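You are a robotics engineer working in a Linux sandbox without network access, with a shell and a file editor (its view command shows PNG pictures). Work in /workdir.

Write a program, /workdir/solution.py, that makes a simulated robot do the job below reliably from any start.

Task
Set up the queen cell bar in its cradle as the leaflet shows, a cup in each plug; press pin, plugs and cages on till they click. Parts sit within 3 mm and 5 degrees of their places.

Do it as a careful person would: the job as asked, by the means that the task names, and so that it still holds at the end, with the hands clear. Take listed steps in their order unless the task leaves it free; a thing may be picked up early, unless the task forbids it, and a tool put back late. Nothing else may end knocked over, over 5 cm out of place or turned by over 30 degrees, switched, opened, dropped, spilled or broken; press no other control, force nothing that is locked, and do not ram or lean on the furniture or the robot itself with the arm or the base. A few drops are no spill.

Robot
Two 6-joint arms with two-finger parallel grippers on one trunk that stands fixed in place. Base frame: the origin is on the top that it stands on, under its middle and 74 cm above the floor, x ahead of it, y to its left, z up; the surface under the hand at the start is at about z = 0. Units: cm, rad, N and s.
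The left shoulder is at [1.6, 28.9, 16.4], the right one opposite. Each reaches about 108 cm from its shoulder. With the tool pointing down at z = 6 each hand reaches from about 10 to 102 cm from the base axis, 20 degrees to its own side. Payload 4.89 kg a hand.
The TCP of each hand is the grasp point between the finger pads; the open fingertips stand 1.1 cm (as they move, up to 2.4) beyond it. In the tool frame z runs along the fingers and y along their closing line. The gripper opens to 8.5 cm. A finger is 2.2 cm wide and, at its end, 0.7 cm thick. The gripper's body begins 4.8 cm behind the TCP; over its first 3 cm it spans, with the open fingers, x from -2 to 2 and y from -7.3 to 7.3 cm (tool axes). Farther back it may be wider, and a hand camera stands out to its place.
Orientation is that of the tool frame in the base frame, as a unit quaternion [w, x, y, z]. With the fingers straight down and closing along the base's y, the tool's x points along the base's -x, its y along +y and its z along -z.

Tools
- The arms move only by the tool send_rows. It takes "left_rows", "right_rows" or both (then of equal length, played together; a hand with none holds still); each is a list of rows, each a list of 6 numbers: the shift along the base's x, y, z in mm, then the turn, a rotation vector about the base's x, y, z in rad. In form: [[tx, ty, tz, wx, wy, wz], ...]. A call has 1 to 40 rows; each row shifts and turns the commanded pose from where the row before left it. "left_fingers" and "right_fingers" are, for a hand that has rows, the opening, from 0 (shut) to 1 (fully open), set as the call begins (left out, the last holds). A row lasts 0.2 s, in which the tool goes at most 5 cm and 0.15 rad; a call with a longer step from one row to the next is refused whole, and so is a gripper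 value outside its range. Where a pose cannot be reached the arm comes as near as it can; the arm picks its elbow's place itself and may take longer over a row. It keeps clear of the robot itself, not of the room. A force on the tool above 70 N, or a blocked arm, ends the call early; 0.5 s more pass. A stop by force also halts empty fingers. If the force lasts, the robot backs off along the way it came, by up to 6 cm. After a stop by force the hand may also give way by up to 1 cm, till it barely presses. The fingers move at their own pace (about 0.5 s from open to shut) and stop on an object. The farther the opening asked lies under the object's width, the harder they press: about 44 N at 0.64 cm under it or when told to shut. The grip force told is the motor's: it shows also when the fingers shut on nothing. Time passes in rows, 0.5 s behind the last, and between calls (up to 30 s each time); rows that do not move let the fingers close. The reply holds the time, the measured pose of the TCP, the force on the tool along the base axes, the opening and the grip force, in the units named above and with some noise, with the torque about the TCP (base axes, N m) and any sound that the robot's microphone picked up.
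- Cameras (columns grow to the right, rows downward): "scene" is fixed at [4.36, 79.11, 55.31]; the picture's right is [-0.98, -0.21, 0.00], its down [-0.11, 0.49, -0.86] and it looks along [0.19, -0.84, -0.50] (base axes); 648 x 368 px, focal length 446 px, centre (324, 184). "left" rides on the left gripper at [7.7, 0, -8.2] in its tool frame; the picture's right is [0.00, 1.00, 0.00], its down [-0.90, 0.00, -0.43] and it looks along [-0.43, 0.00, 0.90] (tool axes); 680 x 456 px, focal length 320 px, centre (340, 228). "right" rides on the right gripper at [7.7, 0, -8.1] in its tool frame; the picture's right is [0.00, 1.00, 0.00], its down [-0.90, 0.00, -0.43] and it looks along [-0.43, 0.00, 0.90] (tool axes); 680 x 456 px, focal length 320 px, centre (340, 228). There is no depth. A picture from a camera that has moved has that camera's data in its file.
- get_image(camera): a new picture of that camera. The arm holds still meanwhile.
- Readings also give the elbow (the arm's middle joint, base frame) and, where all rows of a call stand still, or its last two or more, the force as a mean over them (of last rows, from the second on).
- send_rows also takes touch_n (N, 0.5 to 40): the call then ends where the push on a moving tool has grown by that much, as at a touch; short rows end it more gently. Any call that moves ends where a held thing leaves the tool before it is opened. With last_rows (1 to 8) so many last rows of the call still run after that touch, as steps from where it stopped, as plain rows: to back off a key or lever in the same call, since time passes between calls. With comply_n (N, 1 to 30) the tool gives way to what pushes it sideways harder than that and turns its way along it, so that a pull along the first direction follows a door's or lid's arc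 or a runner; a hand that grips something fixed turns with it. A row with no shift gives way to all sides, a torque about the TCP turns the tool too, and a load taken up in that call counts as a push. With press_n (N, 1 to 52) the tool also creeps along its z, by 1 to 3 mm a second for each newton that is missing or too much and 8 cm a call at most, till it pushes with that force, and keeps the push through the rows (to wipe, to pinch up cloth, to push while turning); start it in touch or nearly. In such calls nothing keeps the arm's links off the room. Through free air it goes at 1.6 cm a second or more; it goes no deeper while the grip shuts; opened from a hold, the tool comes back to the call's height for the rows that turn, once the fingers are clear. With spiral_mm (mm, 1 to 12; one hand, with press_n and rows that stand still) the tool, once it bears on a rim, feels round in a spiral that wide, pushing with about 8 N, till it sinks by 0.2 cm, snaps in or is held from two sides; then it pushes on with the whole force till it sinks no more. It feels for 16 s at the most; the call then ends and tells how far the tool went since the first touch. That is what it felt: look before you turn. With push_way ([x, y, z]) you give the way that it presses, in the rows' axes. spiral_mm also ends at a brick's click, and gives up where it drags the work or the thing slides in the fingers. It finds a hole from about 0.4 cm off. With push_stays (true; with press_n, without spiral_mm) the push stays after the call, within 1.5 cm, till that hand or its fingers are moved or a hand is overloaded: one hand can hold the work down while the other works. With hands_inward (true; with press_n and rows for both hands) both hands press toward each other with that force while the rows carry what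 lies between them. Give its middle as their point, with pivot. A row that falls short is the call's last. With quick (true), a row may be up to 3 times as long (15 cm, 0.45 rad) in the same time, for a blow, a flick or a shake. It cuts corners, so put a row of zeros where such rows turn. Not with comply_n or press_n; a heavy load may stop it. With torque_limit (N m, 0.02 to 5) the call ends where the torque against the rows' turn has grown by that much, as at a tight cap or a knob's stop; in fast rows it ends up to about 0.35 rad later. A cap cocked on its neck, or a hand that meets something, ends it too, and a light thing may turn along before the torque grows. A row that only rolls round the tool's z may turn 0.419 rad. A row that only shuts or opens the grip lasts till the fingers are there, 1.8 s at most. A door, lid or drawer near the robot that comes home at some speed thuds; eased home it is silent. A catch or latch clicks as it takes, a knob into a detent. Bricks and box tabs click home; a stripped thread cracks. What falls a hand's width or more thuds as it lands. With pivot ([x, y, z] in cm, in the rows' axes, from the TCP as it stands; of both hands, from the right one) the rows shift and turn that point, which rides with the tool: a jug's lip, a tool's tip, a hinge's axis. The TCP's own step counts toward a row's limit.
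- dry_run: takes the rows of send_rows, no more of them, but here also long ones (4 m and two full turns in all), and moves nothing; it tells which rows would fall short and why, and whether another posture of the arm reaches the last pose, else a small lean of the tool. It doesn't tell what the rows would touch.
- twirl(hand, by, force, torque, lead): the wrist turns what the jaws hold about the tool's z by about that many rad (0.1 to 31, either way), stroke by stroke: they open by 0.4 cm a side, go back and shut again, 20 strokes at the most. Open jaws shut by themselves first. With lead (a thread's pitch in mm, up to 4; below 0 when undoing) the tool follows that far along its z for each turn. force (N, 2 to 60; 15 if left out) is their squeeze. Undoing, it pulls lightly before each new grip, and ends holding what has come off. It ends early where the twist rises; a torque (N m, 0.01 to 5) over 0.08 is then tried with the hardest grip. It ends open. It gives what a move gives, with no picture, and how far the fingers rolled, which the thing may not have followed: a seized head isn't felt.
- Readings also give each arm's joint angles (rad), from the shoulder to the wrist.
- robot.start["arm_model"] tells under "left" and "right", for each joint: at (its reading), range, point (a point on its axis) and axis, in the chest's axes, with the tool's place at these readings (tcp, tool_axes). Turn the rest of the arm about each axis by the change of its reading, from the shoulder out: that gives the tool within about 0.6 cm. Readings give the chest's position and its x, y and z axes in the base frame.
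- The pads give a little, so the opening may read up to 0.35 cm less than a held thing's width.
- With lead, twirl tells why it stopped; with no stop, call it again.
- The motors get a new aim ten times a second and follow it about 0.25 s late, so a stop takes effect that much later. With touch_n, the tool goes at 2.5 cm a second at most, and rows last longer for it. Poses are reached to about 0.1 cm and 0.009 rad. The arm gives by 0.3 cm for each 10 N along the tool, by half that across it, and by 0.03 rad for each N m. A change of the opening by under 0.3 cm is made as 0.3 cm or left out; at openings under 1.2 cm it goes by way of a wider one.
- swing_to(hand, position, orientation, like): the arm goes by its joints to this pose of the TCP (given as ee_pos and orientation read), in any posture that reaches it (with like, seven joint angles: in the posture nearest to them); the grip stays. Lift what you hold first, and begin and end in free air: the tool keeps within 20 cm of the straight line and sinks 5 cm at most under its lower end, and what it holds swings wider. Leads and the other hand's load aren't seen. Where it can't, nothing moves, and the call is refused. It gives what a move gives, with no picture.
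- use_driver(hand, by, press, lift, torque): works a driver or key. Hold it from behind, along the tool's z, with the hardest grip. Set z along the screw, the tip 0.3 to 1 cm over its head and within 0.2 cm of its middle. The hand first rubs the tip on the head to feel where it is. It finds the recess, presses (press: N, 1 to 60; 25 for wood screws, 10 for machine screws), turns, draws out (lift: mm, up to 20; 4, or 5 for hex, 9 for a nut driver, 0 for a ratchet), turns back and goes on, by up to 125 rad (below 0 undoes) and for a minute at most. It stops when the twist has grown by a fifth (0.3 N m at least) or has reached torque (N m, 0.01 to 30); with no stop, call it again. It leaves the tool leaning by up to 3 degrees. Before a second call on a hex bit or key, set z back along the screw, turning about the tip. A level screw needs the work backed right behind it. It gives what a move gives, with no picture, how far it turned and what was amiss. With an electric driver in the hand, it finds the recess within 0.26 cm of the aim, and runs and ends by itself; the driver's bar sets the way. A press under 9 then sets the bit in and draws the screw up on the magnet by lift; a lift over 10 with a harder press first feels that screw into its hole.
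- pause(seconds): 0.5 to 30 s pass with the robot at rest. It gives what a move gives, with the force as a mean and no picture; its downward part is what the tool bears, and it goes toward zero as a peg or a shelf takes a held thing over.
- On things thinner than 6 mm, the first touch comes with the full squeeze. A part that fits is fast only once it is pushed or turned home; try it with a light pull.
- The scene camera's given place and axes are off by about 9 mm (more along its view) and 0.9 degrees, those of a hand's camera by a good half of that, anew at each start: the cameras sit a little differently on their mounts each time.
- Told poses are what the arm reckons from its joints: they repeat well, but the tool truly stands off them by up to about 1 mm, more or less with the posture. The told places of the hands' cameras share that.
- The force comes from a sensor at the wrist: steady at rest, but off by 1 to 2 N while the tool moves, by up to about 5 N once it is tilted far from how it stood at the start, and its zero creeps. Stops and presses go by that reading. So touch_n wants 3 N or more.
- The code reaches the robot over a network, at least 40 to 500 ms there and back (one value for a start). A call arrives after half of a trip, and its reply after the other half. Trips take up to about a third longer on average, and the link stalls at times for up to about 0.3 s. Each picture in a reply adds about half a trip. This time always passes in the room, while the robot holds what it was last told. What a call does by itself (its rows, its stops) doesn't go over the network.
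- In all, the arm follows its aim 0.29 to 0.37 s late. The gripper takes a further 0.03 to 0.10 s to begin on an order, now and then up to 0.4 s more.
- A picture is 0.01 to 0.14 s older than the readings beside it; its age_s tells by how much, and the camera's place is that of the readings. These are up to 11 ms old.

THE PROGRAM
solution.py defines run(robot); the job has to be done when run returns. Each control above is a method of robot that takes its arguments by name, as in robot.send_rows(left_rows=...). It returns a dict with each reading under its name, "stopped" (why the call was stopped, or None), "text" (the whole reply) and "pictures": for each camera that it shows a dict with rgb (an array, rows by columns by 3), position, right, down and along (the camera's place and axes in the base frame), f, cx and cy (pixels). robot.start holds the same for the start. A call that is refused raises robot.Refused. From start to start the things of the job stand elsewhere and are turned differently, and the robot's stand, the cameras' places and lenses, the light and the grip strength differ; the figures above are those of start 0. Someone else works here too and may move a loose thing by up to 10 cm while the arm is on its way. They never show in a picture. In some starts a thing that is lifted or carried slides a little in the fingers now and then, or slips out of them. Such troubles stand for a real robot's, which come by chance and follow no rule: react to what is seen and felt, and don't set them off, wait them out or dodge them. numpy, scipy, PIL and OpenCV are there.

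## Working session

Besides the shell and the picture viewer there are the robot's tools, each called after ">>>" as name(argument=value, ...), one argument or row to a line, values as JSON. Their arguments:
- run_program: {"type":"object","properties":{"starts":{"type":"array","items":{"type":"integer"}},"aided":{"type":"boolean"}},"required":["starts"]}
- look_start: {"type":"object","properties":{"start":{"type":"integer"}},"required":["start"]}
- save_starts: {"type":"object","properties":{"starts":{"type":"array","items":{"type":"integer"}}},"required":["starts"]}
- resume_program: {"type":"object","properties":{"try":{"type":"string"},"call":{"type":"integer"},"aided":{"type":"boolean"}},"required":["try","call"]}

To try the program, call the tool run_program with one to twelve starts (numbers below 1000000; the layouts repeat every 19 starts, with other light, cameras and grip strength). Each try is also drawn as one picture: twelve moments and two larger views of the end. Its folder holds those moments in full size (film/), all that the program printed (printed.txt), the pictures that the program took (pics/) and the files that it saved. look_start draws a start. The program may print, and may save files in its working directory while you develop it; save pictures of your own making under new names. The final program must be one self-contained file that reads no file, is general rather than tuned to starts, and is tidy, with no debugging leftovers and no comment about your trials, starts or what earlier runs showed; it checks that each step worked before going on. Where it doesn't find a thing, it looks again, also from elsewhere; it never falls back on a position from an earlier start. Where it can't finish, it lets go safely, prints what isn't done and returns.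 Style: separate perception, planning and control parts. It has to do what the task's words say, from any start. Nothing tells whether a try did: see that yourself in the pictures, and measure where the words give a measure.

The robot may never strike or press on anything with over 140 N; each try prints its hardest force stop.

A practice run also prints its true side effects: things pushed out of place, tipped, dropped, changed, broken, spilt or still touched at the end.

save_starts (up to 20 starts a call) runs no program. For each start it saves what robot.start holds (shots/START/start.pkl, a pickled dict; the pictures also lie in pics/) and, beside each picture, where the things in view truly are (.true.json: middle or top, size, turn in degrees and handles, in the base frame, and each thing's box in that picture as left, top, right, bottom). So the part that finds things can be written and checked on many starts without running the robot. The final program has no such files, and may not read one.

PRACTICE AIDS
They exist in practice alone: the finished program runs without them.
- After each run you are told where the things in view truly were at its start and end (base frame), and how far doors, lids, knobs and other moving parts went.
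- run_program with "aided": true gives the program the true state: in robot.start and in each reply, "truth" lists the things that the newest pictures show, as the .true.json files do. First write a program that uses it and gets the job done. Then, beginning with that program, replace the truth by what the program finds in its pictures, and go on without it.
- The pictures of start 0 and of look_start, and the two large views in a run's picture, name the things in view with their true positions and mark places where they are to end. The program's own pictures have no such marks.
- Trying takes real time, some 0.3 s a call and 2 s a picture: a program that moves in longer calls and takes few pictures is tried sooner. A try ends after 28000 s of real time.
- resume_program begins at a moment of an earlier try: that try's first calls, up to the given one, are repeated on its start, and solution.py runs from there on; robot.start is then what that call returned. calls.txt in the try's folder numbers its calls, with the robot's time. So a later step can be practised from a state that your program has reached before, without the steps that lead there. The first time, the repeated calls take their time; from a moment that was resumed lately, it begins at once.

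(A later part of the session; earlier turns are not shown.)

```bash
cd /workdir; cat src/c_world.py src/g_ctrl.py
```

```text
LOCKED = 1e-4


@dataclass(eq=False)
class Sighting:
    """A thing fitted to a picture: how far it moved from the guess, and how well its edges agree."""

    thing: Thing
    offset: np.ndarray
    support: float
    shown: float

    @property
    def is_home(self):
        """Whether no end of it stands clearly higher than the guess."""
        return self.offset[2] + np.abs(self.thing.shape.cloud[:, 0]).max() * abs(self.offset[4]) < 0.35


def locate(view, thing, frame, spread, starts, blocked):
    """Fits a thing that may have shifted along, and turned about, the axes of a frame.

    spread tells how freely it moves in each of the six ways; the search begins at the best of the starts.
    """
    local = frame.inverse() @ thing.pose

    def pose_of(x):
        return frame @ Pose(x[:3], turn(x[3:])) @ local

    def promise(x):
        match = EdgeMatch(view, Thing(thing.shape, pose_of(x)), 4, blocked)
        return (match.weights * np.exp(-(match.offsets / 3) ** 2)).sum() / (len(match.points) + 10)

    def merit(sighting):
        return sighting.support - 0.04 * np.linalg.norm(sighting.offset * (1, 1, 1, 2, 2, 2))

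    sightings = []
    for start in [np.zeros(6)] + sorted(np.array(starts, float), key=promise)[-5:]:
        x, (match,) = refine([view], thing.shape, pose_of, start, spread, (4, 3, 2, 2), [blocked])
        fitted = Thing(thing.shape, pose_of(x), view.detail_at(thing.middle))
        sightings.append(Sighting(fitted, x, match.support.sum() / (len(match.points) + 5),
                                  len(match.points) / match.expected))
    return max(sightings, key=merit)


def offsets(x=(0,), y=(0,), z=(0,), roll=(0,), pitch=(0,), yaw=(0,)):
    return list(itertools.product(x, y, z, roll, pitch, yaw))


def locate_resting(view, thing, blocked):
    """A thing that rests at about its known place."""
    steps = (-0.5, -0.25, 0, 0.25, 0.5)
    turns = LOCKED if thing.shape is not BAR and thing.stance != LYING else 0.2
    return locate(view, thing, level_pose(*thing.middle), [0.5, 0.5, LOCKED, LOCKED, LOCKED, turns],
                  offsets(x=steps, y=steps), blocked)


def locate_held(view, thing):
    """A thing between the pads: it can only have slid along them or turned about their closing line."""
    pads = view.tool @ level_pose(0, 0, fingertip(view.opening) - 0.6)
    steps = np.linspace(-1.2, 1.2, 9)
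    pitches = (-0.06, 0, 0.06) if thing.shape is BAR else (-0.3, -0.15, 0, 0.15, 0.3)
    return locate(view, thing, pads, [0.1, 0.02, 0.1, 0.002, 0.05, 0.002],
                  offsets(x=steps, z=steps, pitch=pitches), np.zeros(view.size, bool))


def locate_seated(view, thing, blocked):
    """A thing in its seat, or perched on it."""
    if thing.shape is BAR:
        spread, pitches = [0.05, 0.05, 0.1, 0.002, 0.02, 0.01], (-0.028, 0, 0.028)
    else:
        spread, pitches = [0.015, 0.015, 0.2, 0.01, 0.01, LOCKED], (0,)
    return locate(view, thing, thing.pose, spread, offsets(z=np.arange(0.2, 1.1, 0.2), pitch=pitches), blocked)


class Bench:
    """What the pictures have shown of the table and the things on it."""

    LOW_CLUTTER, TALL_CLUTTER = 1.9, 27.0

    def __init__(self, cradle, leaflet):
        self.cradle = cradle
        self.fixed = [Thing(CRADLE, cradle)] + ([leaflet] if leaflet else [])
        self.loose, self.seated = [], []
        self.bare = np.zeros(TableMap.POINTS.shape[:2], bool)
        self.covered = self.bare.copy()

    @staticmethod
    def places(shape):
        return (0,) if shape in (BAR, PIN) else BAR.RINGS

    def is_taken(self, shape, seat):
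        return any(thing.shape is shape and np.linalg.norm(thing.pose.p - seat.p) < 2 for thing in self.seated)

    def open_seats(self, shape):
        seats = [self.cradle @ level_pose(x, 0, RAIL_TOP + shape.home) for x in self.places(shape)]
        return [seat for seat in seats if not self.is_taken(shape, seat)]

    def loose_ones(self, shape):
        return [thing for thing in self.loose if thing.shape is shape]

    def hidden(self, view, held=()):
        return view.blocked | view.silhouette([*self.fixed, *self.seated, *held], 2)

    def take_in(self, view, held=()):
        """Brings the loose things and the map of the table up to date with a picture."""
        hidden = self.hidden(view, held)
        self.loose = [thing for thing in self.loose if not self.is_gone(view, thing, hidden)]
        for thing in find_parts(view, hidden):
            self.note(thing)
        pixels = view.project(TableMap.POINTS)
        shown = view.inside(pixels) & ~view.read(hidden, pixels)
        shown &= unit(view.pose.p - TableMap.POINTS)[..., 2] > 0.5
        table = view.read(opened(view.colours["table"], 3), pixels)
        self.bare |= shown & table
        self.covered |= shown & ~table & ~view.read(view.silhouette(self.loose, 3), pixels)

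    @staticmethod
    def is_gone(view, thing, hidden):
        if view.detail_at(thing.middle) < 4.5 or view.shows(thing.cloud).mean() < 0.3:
            return False
        outline = view.silhouette([thing])
        place = outline & ~hidden
        return place.sum() > 0.5 * outline.sum() and opened(view.colours["table"], 3)[place].mean() > 0.7

    def note(self, thing):
        """Enters a sighting, unless a closer one of the same place stands."""
        rivals = [old for old in self.loose if old.overlaps(thing)]
        for old in rivals:
            has_moved = old.shape is thing.shape and np.linalg.norm(old.middle - thing.middle) > 0.8
            if old.detail > 1.3 * thing.detail and not has_moved:
                return
        if thing.detail > 3.5:
            self.loose = [old for old in self.loose if old not in rivals] + [thing]
        if not rivals:
            for x, y, _, radius in thing.spheres:
                self.covered &= np.hypot(TableMap.POINTS[..., 0] - x, TableMap.POINTS[..., 1] - y) > radius + 0.8

    def table_cells(self):
        """The oblong of cells that the table fills."""
        rows, columns = (np.flatnonzero(self.bare.sum(axis) > 12) for axis in (1, 0))
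        return np.s_[rows[0]:rows[-1] + 1, columns[0]:columns[-1] + 1]

    def clutter(self):
        """Points on whatever else stands on the table, and on the wall behind it; wide things count as tall."""
        cells = self.table_cells()
        points = TableMap.POINTS[cells]
        mask = cv2.morphologyEx((self.covered & ~self.bare)[cells].astype(np.uint8), cv2.MORPH_OPEN,
                                np.ones((2, 2), np.uint8), anchor=(0, 0)) > 0
        mask = (self.covered & ~self.bare)[cells] & grown(mask, 3)
        wide = opened(np.pad(mask, 1), 7 / TableMap.PITCH)[1:-1, 1:-1]
        layers = [points[mask] + z * UP for z in np.linspace(0.3, self.LOW_CLUTTER, 4)]
        layers += [points[::3, ::3][wide[::3, ::3]] + z * UP for z in np.linspace(3, self.TALL_CLUTTER, 17)]
        layers += [points[-1, ::3] + z * UP for z in np.arange(0, 70, 1.5)]
        return np.vstack(layers)

    def obstacles(self, without=None):
        things = [thing for thing in self.fixed + self.seated + self.loose if thing is not without]
        return np.vstack([thing.cloud for thing in things] + [self.clutter()])


# =============================================================================
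# Control
# =============================================================================

class Setback(Exception):
    """A step did not go as planned; the job looks again and tries anew."""


class Unfinished(Exception):
    """The job cannot be carried further."""


class Arm:
    """One arm with its hand and camera.  Both arms share the latest readings."""

    STILL = [0.0] * 6

    def __init__(self, robot, name, readings):
        self.robot, self.name, self.readings = robot, name, readings
        self.model = Kinematics(robot.start["arm_model"][name], robot.start["chest position"])
        self.rest_pose = self.model.pose_at(1.0, -0.3, 1.1)
        self.camera = Camera()
        self.clicked = False

    @property
    def pose(self):
        w, x, y, z = self.readings[f"{self.name}_orientation"]
        return Pose(self.camera.lift + self.readings[f"{self.name}_ee_pos"], Rotation.from_quat([x, y, z, w]).as_matrix())

    @property
    def opening(self):
        return float(np.clip(self.readings[f"{self.name}_opening"], 0, FULL_OPENING))

    @property
    def spheres(self):
        return self.model.spheres(self.pose, self.opening)

    @property
    def is_resting(self):
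        return np.linalg.norm(self.pose.p - self.rest_pose.p) < 2

    def send(self, rows, opening=None, **options):
        options[f"{self.name}_rows"] = np.array(rows, float).tolist()
        if opening is not None:
            options[f"{self.name}_fingers"] = float(np.clip(opening / FULL_OPENING, 0, 1))
        try:
            reply = self.robot.send_rows(**options)
        except self.robot.Refused as refusal:
            raise Setback(f"a move was refused ({refusal})") from refusal
        self.readings.update(reply)
        self.clicked |= any(sound in str(reply.get("heard")) for sound in ("snap", "click"))
        return reply

    @staticmethod
    def rows_through(steps):
        p, R = poses_along(steps)
        turns = Rotation.from_matrix(R[1:] @ R[:-1].transpose(0, 2, 1)).as_rotvec()
        return np.hstack([10 * np.diff(p, axis=0), turns])

    def accepts(self, route):
        """Asks the robot whether it can follow a route that starts where the hand is."""
        for coarseness in (1, 1.5, 2.5, 4, 8):
            legs = [divided(a, b, 6 * coarseness, 0.25 * coarseness)[1:] for a, b in zip(route, route[1:])]
            rows = self.rows_through(np.vstack([route[0], *legs]))
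            if len(rows) <= 40:
                break
        try:
            return "fall short" not in self.robot.dry_run(**{f"{self.name}_rows": rows.tolist()})["text"]
        except self.robot.Refused:
            return False

    def go(self, corner, yaw_now, pace, **options):
        """Moves straight to a corner of a route and comes to rest; tells whether it got there.

        pace is in cm a row.  yaw_now tells in which winding of the route's yaw the hand stands.
        """
        here = coordinates(self.pose)
        here[3] = yaw_now + wrap(here[3] - yaw_now)
        rows = [*self.rows_through(divided(here, corner, pace, 0.13)), self.STILL]
        for first in range(0, len(rows), 40):
            if self.send(rows[first:first + 40], **options)["stopped"]:
                return False
        return np.linalg.norm(self.pose.p - corner[:3]) < 0.6

    def follow(self, route):
        for a, b in zip(route, route[1:]):
            if np.abs(b - a).max() > 1e-6 and not self.go(b, a[3], 4.0):
                raise Setback(f"the {self.name} arm was held up on its way")

    def move(self, pose, pace=2.0, **options):
        """A short straight move; tells whether it got there."""
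        corner = coordinates(pose)
        return self.go(corner, corner[3], pace, **options)

    def settle_at(self, pose):
        """Corrects what the servos leave over."""
        for _ in range(3):
            if self.pose.is_near(pose, 0.05, 0.007) or not self.move(pose):
                break

    def set_fingers(self, opening):
        if abs(opening - self.opening) > 0.05:
            self.send([self.STILL] * 3, opening)

    def holds(self, width, squeeze):
        return width - 0.6 * squeeze < self.opening < width + 0.3

    def close_on(self, grasp, width, squeeze):
        """Feels its way from the stand-off to a grasp pose and shuts the fingers."""
        near = stand_off(grasp, 1.0)
        self.move(near, 0.5, touch_n=6)
        if self.pose.is_near(near, 0.3, 0.05):
            self.settle_at(near)
            if self.move(grasp, 0.25, touch_n=5) and not self.pose.is_near(grasp, 0.06, 0.02):
                self.move(grasp, 0.25, touch_n=5)
        if not self.pose.is_near(grasp, 0.35, 0.05):
            raise Setback("the fingers met something on their way in")
        self.set_fingers(width - squeeze)
        if not self.holds(width, squeeze):
            raise Setback(f"the fingers shut to {self.opening:.2f} cm on what should be {width:.2f} cm wide")

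    def press_home(self, home, force, wants_click):
        """Lowers what it holds into its seat and presses; returns how far over the home pose the hand ends."""
        def height():
            return self.pose.p[2] - home.p[2]

        self.clicked, width = False, self.opening
        entry = home.shifted(1.15 * UP)
        if height() > 1.2:
            if not self.move(entry, 0.5, touch_n=4) and height() > 1.9:
                return height()
            if height() < 1.3:
                self.settle_at(entry)
        self.move(home.shifted(-0.2 * UP), 0.15, touch_n=4)
        for reach, share in ((3, 1.0), (4, 1.3), (5, 1.6)):
            if self.opening < width - 0.25 or (self.clicked if wants_click else height() < 0.15):
                break
            self.send([self.STILL] * 3, press_n=share * force, spiral_mm=reach, push_way=[0, 0, -1])
        return height()

    def back_off(self, opening):
        """Lets go and draws the hand back."""
        self.set_fingers(opening)
        self.move(stand_off(self.pose, Planner.STAND_OFF))

    def view(self, other):
        links = np.concatenate(list(self.model.solve(*stacked([self.pose]))[2].values()), axis=1)[0]
        picture = self.robot.get_image(camera=self.name)["pictures"][self.name]
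        return View(picture, self.camera, self.pose, self.opening, np.vstack([links, other.spheres]))
```

```bash
cd /workdir; cat src/h_job.py; cat rec.py rv.py
```

```text
# =============================================================================
# The job
# =============================================================================

class Job:
    """Looks over the bench, then fills the seats in the leaflet's order, checking each step."""

    STEPS = (BAR, PIN, PLUG, CUP, CAGE)
    TRIES_PER_SEAT = 12
    SURVEY_HEIGHT = 41.0
    # Views of the cradle for a right hand: yaw, tilt, distance, and the point aimed at along the cradle.
    CALIBRATION = ((0, 0.445, 22, 0), (0, 0, 15, 9), (-1.4, 0, 17, -8), (1.5, 0.9, 19, 8),
                   (2.6, 0.3, 20, -3), (-0.6, 0.6, 14, -10), (1.2, -0.2, 18, 0))

    def __init__(self, robot):
        readings = dict(robot.start)
        self.arms = {name: Arm(robot, name, readings) for name in ("left", "right")}
        self.arm = self.arms["left"]  # the arm that is out; the other one rests
        self.bench = self.planner = None
        self.held = None  # shape and grip of what the hand carries
        self.last_seen = []  # places near which a thing went missing
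        grid = np.array(offsets(x=np.arange(8, 80, 2.0), y=np.arange(-70, 70, 2.0)))[:, :2]
        self.keep_out = np.column_stack([grid, np.where(grid[:, 0] > 50, Bench.TALL_CLUTTER, 5)])

    # ---- moving about

    def other(self, arm):
        return next(other for other in self.arms.values() if other is not arm)

    def clearance(self, arm):
        return Clearance(arm.model, self.other(arm).spheres, self.bench.obstacles() if self.bench else self.keep_out)

    def drive(self, arm, goal):
        load = None
        if self.held and arm is self.arm:
            shape, grip = self.held
            load = Thing(shape, grip.tool.inverse()).spheres
        for route in itertools.islice(Router(self.clearance(arm), arm.opening, load).routes(arm.pose, goal), 8):
            if arm.accepts(route):
                return arm.follow(route)
        raise Setback(f"the {arm.name} arm has no free way")

    def park(self, arm):
        if not arm.is_resting:
            self.drive(arm, arm.rest_pose)

    def travel(self, name, goal, opening=None):
        """Brings one hand to a pose, with the other arm parked."""
        self.park(self.other(self.arms[name]))
        self.arm = self.arms[name]
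        if opening is not None and opening < self.arm.opening:
            self.arm.set_fingers(opening)
        self.drive(self.arm, goal)
        if opening is not None:
            self.arm.set_fingers(opening)

    # ---- looking

    def view(self):
        return self.arm.view(self.other(self.arm))

    def look(self):
        view = self.view()
        self.bench.take_in(view)
        return view

    def views_from(self, name, poses):
        """Pictures from those of the poses that the hand can safely take."""
        views = []
        for pose in poses:
            self.park(self.other(self.arms[name]))
            room, body = self.clearance(self.arms[name]).along([pose], FULL_OPENING)
            if room > 0.5 and body > 0:
                with contextlib.suppress(Setback):
                    self.travel(name, pose, FULL_OPENING)
                    views.append(self.view())
        return views

    def look_at(self, point, distance, tilts, yaws=np.arange(12) * np.pi / 6):
        """A picture of a place by whichever hand gets there well; None if neither does."""
        options = self.planner.viewpoints(point, distance, [(yaw, tilt) for tilt in tilts for yaw in yaws], FULL_OPENING)
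        for _, name, pose in sorted(options, key=lambda row: -row[0] - 0.4 * (row[1] == self.arm.name))[:4]:
            with contextlib.suppress(Setback):
                self.travel(name, pose, FULL_OPENING)
                return self.look()
        return None

    def overview(self, shift):
        views = []
        for name, stations in (("left", (32, 4)), ("right", (-42, -15))):
            poses = [Pose((x, y + shift, self.SURVEY_HEIGHT) - tool_axes(0, tilt) @ CAMERA_MOUNT.p, tool_axes(0, tilt))
                     for y in stations for x, tilt in ((28, 0.445), (38, 0))]
            views += self.views_from(name, poses)
        return views

    def calibrate_hand(self, name, cradle):
        side, views = self.arms[name].model.mirror[1], []
        for swing in (0, 0.5, -0.5):
            views += self.views_from(name, [
                viewpoint(cradle.apply(np.array([side * along, 0, 2])), distance, side * yaw + swing, tilt)
                for yaw, tilt, distance, along in self.CALIBRATION])
            if len(views) >= 5:
                pose, support = calibrate(views, cradle)
                if support > 0.5:
                    return pose, views
        raise Setback(f"the {name} camera could not be matched to the cradle")

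    def survey(self):
        """Finds the cradle, calibrates both cameras on it, and maps the bench."""
        for arm in self.arms.values():
            arm.move(arm.pose.shifted(max(0, 36 - arm.pose.p[2]) * UP), 4.0)
        wide, cradle = [], None
        for shift in (0, 9, -9):
            wide += self.overview(shift)
            if wide and (cradle := find_cradle(wide)):
                break
        else:
            raise Setback("the cradle was not found")
        if leaflet := find_leaflet(wide):
            self.keep_out[:, 2] = 5
            self.keep_out = np.vstack([self.keep_out, leaflet.cloud, leaflet.cloud - (2, 0, 0)])
        poses, close = zip(*(self.calibrate_hand(name, cradle) for name in ("right", "left")))
        cradle = level_pose(*(poses[0].p + poses[1].p) / 2, poses[0].yaw + wrap(poses[1].yaw - poses[0].yaw) / 2)
        for pose, views in zip(poses, close):
            views[0].camera.lift = views[0].camera.lift + cradle.p - pose.p
        self.bench = Bench(cradle, find_leaflet(wide))
        self.planner = Planner({name: arm.model for name, arm in self.arms.items()},
                               {name: arm.model.spheres(arm.rest_pose, FULL_OPENING) for name, arm in self.arms.items()},
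                               self.bench)
        if bar := find_bar(wide):
            self.bench.note(bar)
        for view in wide + close[0] + close[1]:
            self.bench.take_in(view)

    def search(self, shape):
        """Looks for a part, first where one went missing, then all over the bench."""
        spots = [(point, 24, (tilt, 0.445)) for point in self.last_seen[::-1] for tilt in (0.445, 0.9, 0.0)]
        grid = [np.array([x, y, 0.0]) for x, ys in ((16, range(-50, 51, 25)), (46, range(50, -51, -25))) for y in ys]
        spots += [(point, distance, (tilt, 0.445)) for distance, tilt in ((30, 0.445), (22, 0.0), (22, 0.9)) for point in grid]
        self.last_seen, views = [], []
        for point, distance, tilts in spots:
            if view := self.look_at(point * (1, 1, 0), distance + 8 * (shape is BAR), tilts):
                views.append(view)
                if shape is BAR and (bar := find_bar(views[-3:])):
                    self.bench.note(bar)
            if self.bench.loose_ones(shape):
                return
        raise Unfinished(f"no loose {shape.name} can be found")

    # ---- handling

    def confirm(self, old):
        """Looks at a thing from the stand-off and returns it as it lies now."""
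        view = self.look()
        near = [thing for thing in self.bench.loose_ones(old.shape) if thing.overlaps(old)]
        if not near or (sighting := locate_resting(view, near[0], view.blocked)).support < 0.4:
            self.bench.loose = [thing for thing in self.bench.loose if thing not in near]
            self.last_seen.append(old.middle)
            raise Setback("it is not where it was seen")
        near[0].pose, near[0].detail = sighting.thing.pose, sighting.thing.detail
        return near[0]

    def take(self, transfer):
        shape, grip, planned = transfer.thing.shape, transfer.grip, transfer.thing.pose
        grasp = transfer.pick.pose @ grip.tool
        with self.shunning(grasp):
            self.travel(transfer.arm, stand_off(grasp, Planner.STAND_OFF), transfer.pick.opening)
        thing = self.confirm(transfer.thing)
        pose = thing.pose @ planned.inverse() @ transfer.pick.pose
        stop = self.planner.best_stop(self.planner.clearance_at(transfer.arm, thing), shape, [pose], grip)
        if not pose.is_near(transfer.pick.pose, 1.5, 0.25) or not stop or stop.merit < transfer.pick.merit - 1:
            raise Setback("it lies otherwise than planned for")
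        grasp = pose @ grip.tool
        self.arm.set_fingers(stop.opening)
        self.arm.move(stand_off(grasp, 4.0))
        try:
            with self.shunning(grasp):
                self.arm.close_on(grasp, grip.width, shape.squeeze)
        except Setback:
            self.arm.back_off(stop.opening)
            self.look()
            raise
        self.bench.loose.remove(thing)
        self.held = shape, Grip(pose.inverse() @ self.arm.pose, grip.width)

    @contextlib.contextmanager
    def shunning(self, tool):
        """If the step fails, later plans keep away from this tool pose."""
        try:
            yield
        except Setback:
            self.planner.shunned.append(tool)
            raise

    def check_grip(self):
        """Sees how the thing sits in the fingers now."""
        shape, grip = self.held
        if not self.arm.holds(grip.width, shape.squeeze):
            raise Setback("it left the fingers")
        sighting = locate_held(self.view(), Thing(shape, self.arm.pose @ grip.tool.inverse()))
        if sighting.support > 0.35:
            grip = Grip(sighting.thing.pose.inverse() @ self.arm.pose, grip.width)
            self.held = shape, grip
        return grip

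    def hover_over(self, stop, height, clearance):
        """Carries the held thing over a stop and sets it straight there; returns the stop as it is now to be."""
        shape, grip = self.held
        for _ in range(3):
            tool = stop.pose @ grip.tool
            with self.shunning(tool):
                self.travel(self.arm.name, tool.shifted(height * UP))
            grip = self.check_grip()
            stop = (self.planner.best_stop(clearance, shape, [stop.pose], grip)
                    or self.planner.best_stop(clearance, shape, Planner.spun(shape, stop.pose), grip))
            if not stop:
                break
            hover = (stop.pose @ grip.tool).shifted(height * UP)
            if self.arm.pose.is_near(hover, 0.8, 0.12):
                self.arm.move(hover)
                return stop
        raise Setback("it cannot be put there as it is held")

    def set_down(self, stop):
        stop = self.hover_over(stop, 4.0, self.planner.clearance(self.arm.name))
        shape, grip = self.held
        self.arm.move((stop.pose @ grip.tool).shifted(0.8 * UP), 1.0)
        self.arm.move((stop.pose @ grip.tool).shifted(-0.4 * UP), 0.15, touch_n=3)
        self.arm.back_off(stop.opening)
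        self.held = None
        self.bench.loose.append(Thing(shape, stop.pose))
        self.look()

    def insert(self, stop, is_perched):
        """Puts the held thing into its seat and lets go; returns whether it felt and sounded as if home."""
        shape = self.held[0]
        clearance = self.planner.clearance(self.arm.name, seat=Thing(shape, stop.pose))
        for _ in range(3):
            if is_perched:
                home = self.arm.pose.shifted(stop.pose.p - (self.arm.pose @ self.held[1].tool.inverse()).p)
            else:
                stop = self.hover_over(stop, shape.hover, clearance)
                home = stop.pose @ self.held[1].tool
            height = self.arm.press_home(home, shape.press, shape.clicks)
            if not self.arm.holds(self.held[1].width, shape.squeeze):
                raise Setback("it left the fingers")
            if self.arm.clicked or height < 0.55 or is_perched:
                self.arm.back_off(stop.opening)
                self.held = None
                return self.arm.clicked if shape.clicks else height < 0.3
            self.arm.move(self.arm.pose.shifted((shape.hover - height) * UP), 1.0)
        self.planner.shunned.append(home)
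        raise Setback("it did not find its seat")

    def inspect(self, shape, seat):
        """Sees a thing in its seat, with a second and third look if the first leaves doubt."""
        sightings = []
        for tilts in ([] if shape is BAR else [None]) + [(1.05, 0.9, -0.1), (-0.15, 0.0, 0.445)]:
            across = self.bench.cradle.yaw + np.array([-1.57, -1.2, -1.95, 1.2, 1.57, 1.95])
            view = self.look_at(seat.p + UP, 22 if shape is BAR else 17, tilts, across) if tilts else self.view()
            if view:
                sightings.append(locate_seated(view, Thing(shape, seat), view.blocked))
                if sightings[-1].support > 0.45 and sightings[-1].is_home:
                    return sightings[-1]
        return max((sighting for sighting in sightings if sighting.support > 0.4), key=lambda s: s.support, default=None)

    def fill(self, shape, seat):
        """One try at a seat, or one move that prepares it."""
        if not self.bench.loose_ones(shape):
            self.search(shape)
        transfer = self.planner.next_transfer(shape, seat, self.arm.name)
        if not transfer:
            self.last_seen += [thing.middle for thing in self.bench.loose_ones(shape)]
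            self.bench.loose = [thing for thing in self.bench.loose if thing.shape is not shape]
            raise Setback("no hand has room to take it")
        is_perched = shape.clicks and transfer.thing.overlaps(Thing(shape, seat))
        self.take(transfer)
        if not is_perched and not self.arm.move(self.arm.pose.shifted(Planner.STAND_OFF * UP)):
            raise Setback("lifting it was cut short")
        if not transfer.to_seat:
            return self.set_down(transfer.place)
        felt_home = self.insert(transfer.place, is_perched)
        sighting = self.inspect(shape, seat)
        if not sighting:
            self.last_seen.append(seat.p)
            raise Setback("it is not seen in its seat")
        if sighting.is_home and (felt_home or is_perched or not shape.clicks) or felt_home and shape.clicks:
            return self.bench.seated.append(Thing(shape, seat))
        self.bench.loose.append(sighting.thing)
        raise Setback("it is not home yet")

    def free_hand(self):
        """After a setback: sets down what the hand still holds, or notes where it was lost."""
        if not self.held:
            return
        shape, grip = self.held
        if self.arm.holds(grip.width, shape.squeeze) and (stop := self.planner.way_to_table(self.arm.name, shape, grip)):
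            with contextlib.suppress(Setback):
                return self.set_down(stop)
        self.held = None
        self.last_seen.append(self.arm.pose.p)
        if self.arm.opening > grip.width - 0.6 * shape.squeeze:
            self.arm.move(self.arm.pose.shifted((1.0 - self.arm.pose.p[2]) * UP), 0.5, touch_n=4)
            self.arm.back_off(self.arm.opening + 1.0)
        elif self.arm.pose.p[2] < 14:
            self.arm.move(self.arm.pose.shifted(3 * UP))

    def assemble(self):
        for shape in self.STEPS:
            for seat in self.bench.open_seats(shape):
                self.planner.shunned.clear()
                for _ in range(self.TRIES_PER_SEAT):
                    try:
                        self.fill(shape, seat)
                    except Setback as setback:
                        print(f"The {shape.name}: {setback}.")
                        self.free_hand()
                    if self.bench.is_taken(shape, seat):
                        break
                else:
                    raise Unfinished(f"a {shape.name} could not be seated")

    def clear_hands(self):
        for arm in (self.arm, self.other(self.arm)):
            try:
                self.park(arm)
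            except Setback:
                arm.move(arm.pose.shifted(8 * UP), 0.5, touch_n=6)

    def left_undone(self):
        counts = {shape: len(self.bench.open_seats(shape)) if self.bench else len(Bench.places(shape))
                  for shape in self.STEPS}
        return [f"{count} x {shape.name}" for shape, count in counts.items() if count]


def run(robot):
    job = Job(robot)
    try:
        job.survey()
        job.assemble()
    except (Setback, Unfinished) as reason:
        print(f"Stopping: {reason}.")
    job.clear_hands()
    undone = job.left_undone()
    print("Not seated: " + ", ".join(undone) + "." if undone else "The cell bar is set up.")
# development recorder (never part of the final program)
import pickle,time
np.set_printoptions(suppress=True,linewidth=200,precision=2)
_run=run
def _pk(t): return (getattr(t.shape,'name','leaflet'),t.pose.p,t.pose.R,t.detail)
def run(robot):
    LOG=open('log.txt','w'); REC=open('rec.pkl','wb'); S=dict(n=0,truth=None,job=None,t=0)
    def log(*a): print(*a,file=LOG,flush=True)
    def rec(**k): pickle.dump(k,REC); REC.flush()
    class Proxy:
        Refused=robot.Refused; start=robot.start
        def send_rows(s,**k):
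            r=robot.send_rows(**k); h='left' if 'left_rows' in k else 'right'; S['t']=r['time_s']
            o={a:b for a,b in k.items() if 'rows' not in a}
            if o or r['stopped'] or r.get('heard') or 'leant' in r['text']:
                ex={a:b for a,b in r.items() if 'went' in a or a=='heard' or 'leant' in a or 'reach' in a}
                log('    send',r['time_s'],h,o,'->',r[h+'_ee_pos'],'F',r[h+'_ft_force'],'w',r[h+'_opening'],r[h+'_grasp_force'],ex,(r['stopped'] or '')[:110].replace('the force on the tool changed by as much as was asked; the commanded pose now lies on','TOUCH'))
            return r
        def dry_run(s,**k):
            r=robot.dry_run(**k)
            if 'fall short' in r['text']: log('    DRY refused',r['text'][:300])
            return r
        def get_image(s,**k):
            r=robot.get_image(**k); S['n']+=1; S['truth']=r.get('truth'); S['pic']={a:b for a,b in r['pictures'][k['camera']].items() if a!='rgb'}; return r
    G=globals(); NM={'bar':'cell bar','cup':'cell cup','plug':'cup plug','cage':'queen cage','pin':'year pin'}
    def true(t):
        T=[x for x in S['truth'] or [] if x['name']==NM[t.shape.name]]
        if not T: return ''
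        x=min(T,key=lambda x:np.linalg.norm(x['centre']-t.middle)); return f"err {t.middle-x['centre']} true {x['centre']} yaw {x['yaw']} tilt {x['tilt']}"
    def wrapf(obj,name,after=None,before=None):
        d=G if obj is None else None; f=G[name] if obj is None else getattr(obj,name)
        def g(*a,**k):
            if before: before(*a,**k)
            t=time.process_time(); r=f(*a,**k)
            if after: after(r,time.process_time()-t,*a,**k)
            return r
        if obj is None: G[name]=g
        else: setattr(obj,name,g)
    def a_view(v,dt,arm,o):
        v.n=S['n']; rec(kind='view',n=v.n,hand=arm.name,pic=S['pic'],tool=(v.tool.p,v.tool.R),opening=v.opening,spheres=v.robot_spheres,truth=S['truth'],t=S['t'],
            cam=(v.camera.correction.p,v.camera.correction.R,v.camera.lift,v.camera.table_tone))
    wrapf(Arm,'view',a_view)
    for nm in ('locate_resting','locate_held','locate_seated'):
        def a_loc(s,dt,v,t,*a,nm=nm):
            log(f'  {nm} #{v.n} {t.shape.name} off {s.offset} sup {s.support:.2f} shown {s.shown:.2f} {dt:.1f}s',true(s.thing)); rec(kind=nm,n=v.n,thing=_pk(t),found=_pk(s.thing),support=s.support,offset=s.offset)
        wrapf(None,nm,a_loc)
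    def a_in(r,dt,b,v,*a): rec(kind='bench',n=v.n,fixed=[_pk(t) for t in b.fixed],loose=[_pk(t) for t in b.loose],seated=[_pk(t) for t in b.seated],bare=np.packbits(b.bare),covered=np.packbits(b.covered))
    wrapf(Bench,'take_in',a_in)
    def ang(p): return np.degrees(tool_angles(p.R)).round()[:2]
    def a_plan(w,dt,P,shape,seat,arm):
        log(f'PLAN t={S["t"]} {shape.name} seat {seat.p} loose {len(P.bench.loose_ones(shape))}/{len(P.bench.loose)} {dt:.1f}s',w and f'{w.arm} {"seat" if w.to_seat else "RELOC"} at {w.thing.middle} st {w.thing.stance} m={w.merit:.2f} g={w.grip.merit:.2f} w={w.grip.width} pick {ang(w.pick.pose@w.grip.tool)} {w.pick.merit:.2f} o={w.pick.opening:.1f} place {ang(w.place.pose@w.grip.tool)} {w.place.merit:.2f} o={w.place.opening:.1f}')
    wrapf(Planner,'next_transfer',a_plan)
    wrapf(None,'calibrate',lambda r,dt,V,c:log('calibrate',len(V),r[0].p,round(np.degrees(r[0].yaw),2),round(r[1],2),'corr',V[0].camera.correction.p,'lift',V[0].camera.lift))
    wrapf(Arm,'press_home',lambda r,dt,a,home,*x:log(f'  press_home h={r:.2f} clicked={a.clicked} lateral {(a.pose.p-home.p)[:2]}'))
    wrapf(Job,'search',before=lambda j,s:log('SEARCH',s.name,j.last_seen))
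    wrapf(Job,'survey',lambda r,dt,j:log('survey done',S['t'],sorted(t.shape.name for t in j.bench.loose)))
    init=Setback.__init__
    def sb(s,m): init(s,m); log('SETBACK',S['t'],'#%d'%S['n'],m)
    Setback.__init__=sb
    _run(Proxy()); log('END',S['t'],S['n'],'cpu',round(time.process_time()))
from devlib import *
SH={s.name:s for s in (BAR,PIN,PLUG,CUP,CAGE,CRADLE)}; SH['leaflet']=LEAFLET
def th(t): return Thing(SH[t[0]],Pose(t[1],t[2]),t[3])
class Run:
    def __init__(s,d):
        s.d=d=glob.glob(f'/workdir/runs/{d}*')[0]; s.R=[]
        f=open(d+'/rec.pkl','rb')
        while True:
            try: s.R.append(pickle.load(f))
            except Exception: break
        s.files=[x for x in sorted(glob.glob(d+'/pics/*.png'),key=lambda x:int(os.path.basename(x).split('_')[0])) if not os.path.basename(x).startswith('000')]
        s.V={r['n']:r for r in s.R if r['kind']=='view'}
    def view(s,n):
        r=s.V[n]; last=[x for x in s.V.values() if x['hand']==r['hand']][-1]['cam']
        c=Camera(); c.correction=Pose(last[0],last[1]); c.lift=last[2]; c.table_tone=last[3]
        rgb=cv2.imread(s.files[n-1])[:,:,::-1].copy()
        v=View(dict(r['pic'],rgb=rgb),c,Pose(*r['tool']),r['opening'],r['spheres']); v.rgb=rgb; v.truth=r['truth']; v.n=n; return v
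    def kind(s,k): return [r for r in s.R if r['kind']==k]
    def bench(s,n):
        r=[r for r in s.kind('bench') if r['n']<=n][-1]; F=[th(t) for t in r['fixed']]
        b=Bench(F[0].pose,F[1] if len(F)>1 else None); b.loose=[th(t) for t in r['loose']]; b.seated=[th(t) for t in r['seated']]
        sh=b.bare.shape; b.bare,b.covered=(np.unpackbits(r[k])[:sh[0]*sh[1]].reshape(sh)>0 for k in('bare','covered')); return b
def planner(b): return Planner(KIN,{h:k.spheres(k.pose_at(1,-.3,1.1),8.5) for h,k in KIN.items()},b)
def label(im,t): cv2.putText(im,t,(3,14),0,.5,(0,255,255),1); return im
def auto(v,things,size=360):
    w=max(30,min(220,.75*v.scale_at(things[0].middle)*max(2.5,getattr(things[0].shape,'length',29)))); return zoom(v,things,w=w,s=size/2/w)
if __name__=='__main__':
    R=Run(sys.argv[1]); ims=[]
    for n in map(int,sys.argv[2:]):
        v=R.view(abs(n)); L=[r for r in R.R if r['kind'].startswith('locate') and r['n']==n]
        if L: ims+=[label(auto(v,[th(L[0]['thing'])],456),f'#{n} guess'),label(auto(v,[th(L[0]['found'])],456),f"fit {L[0]['support']:.2f}")]
        else: ims.append(label(bgr(v),f'#{abs(n)}'))
    mont(ims,'v/m.jpg',min(len(ims),4 if ims[0].shape[1]<500 else 3))
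```

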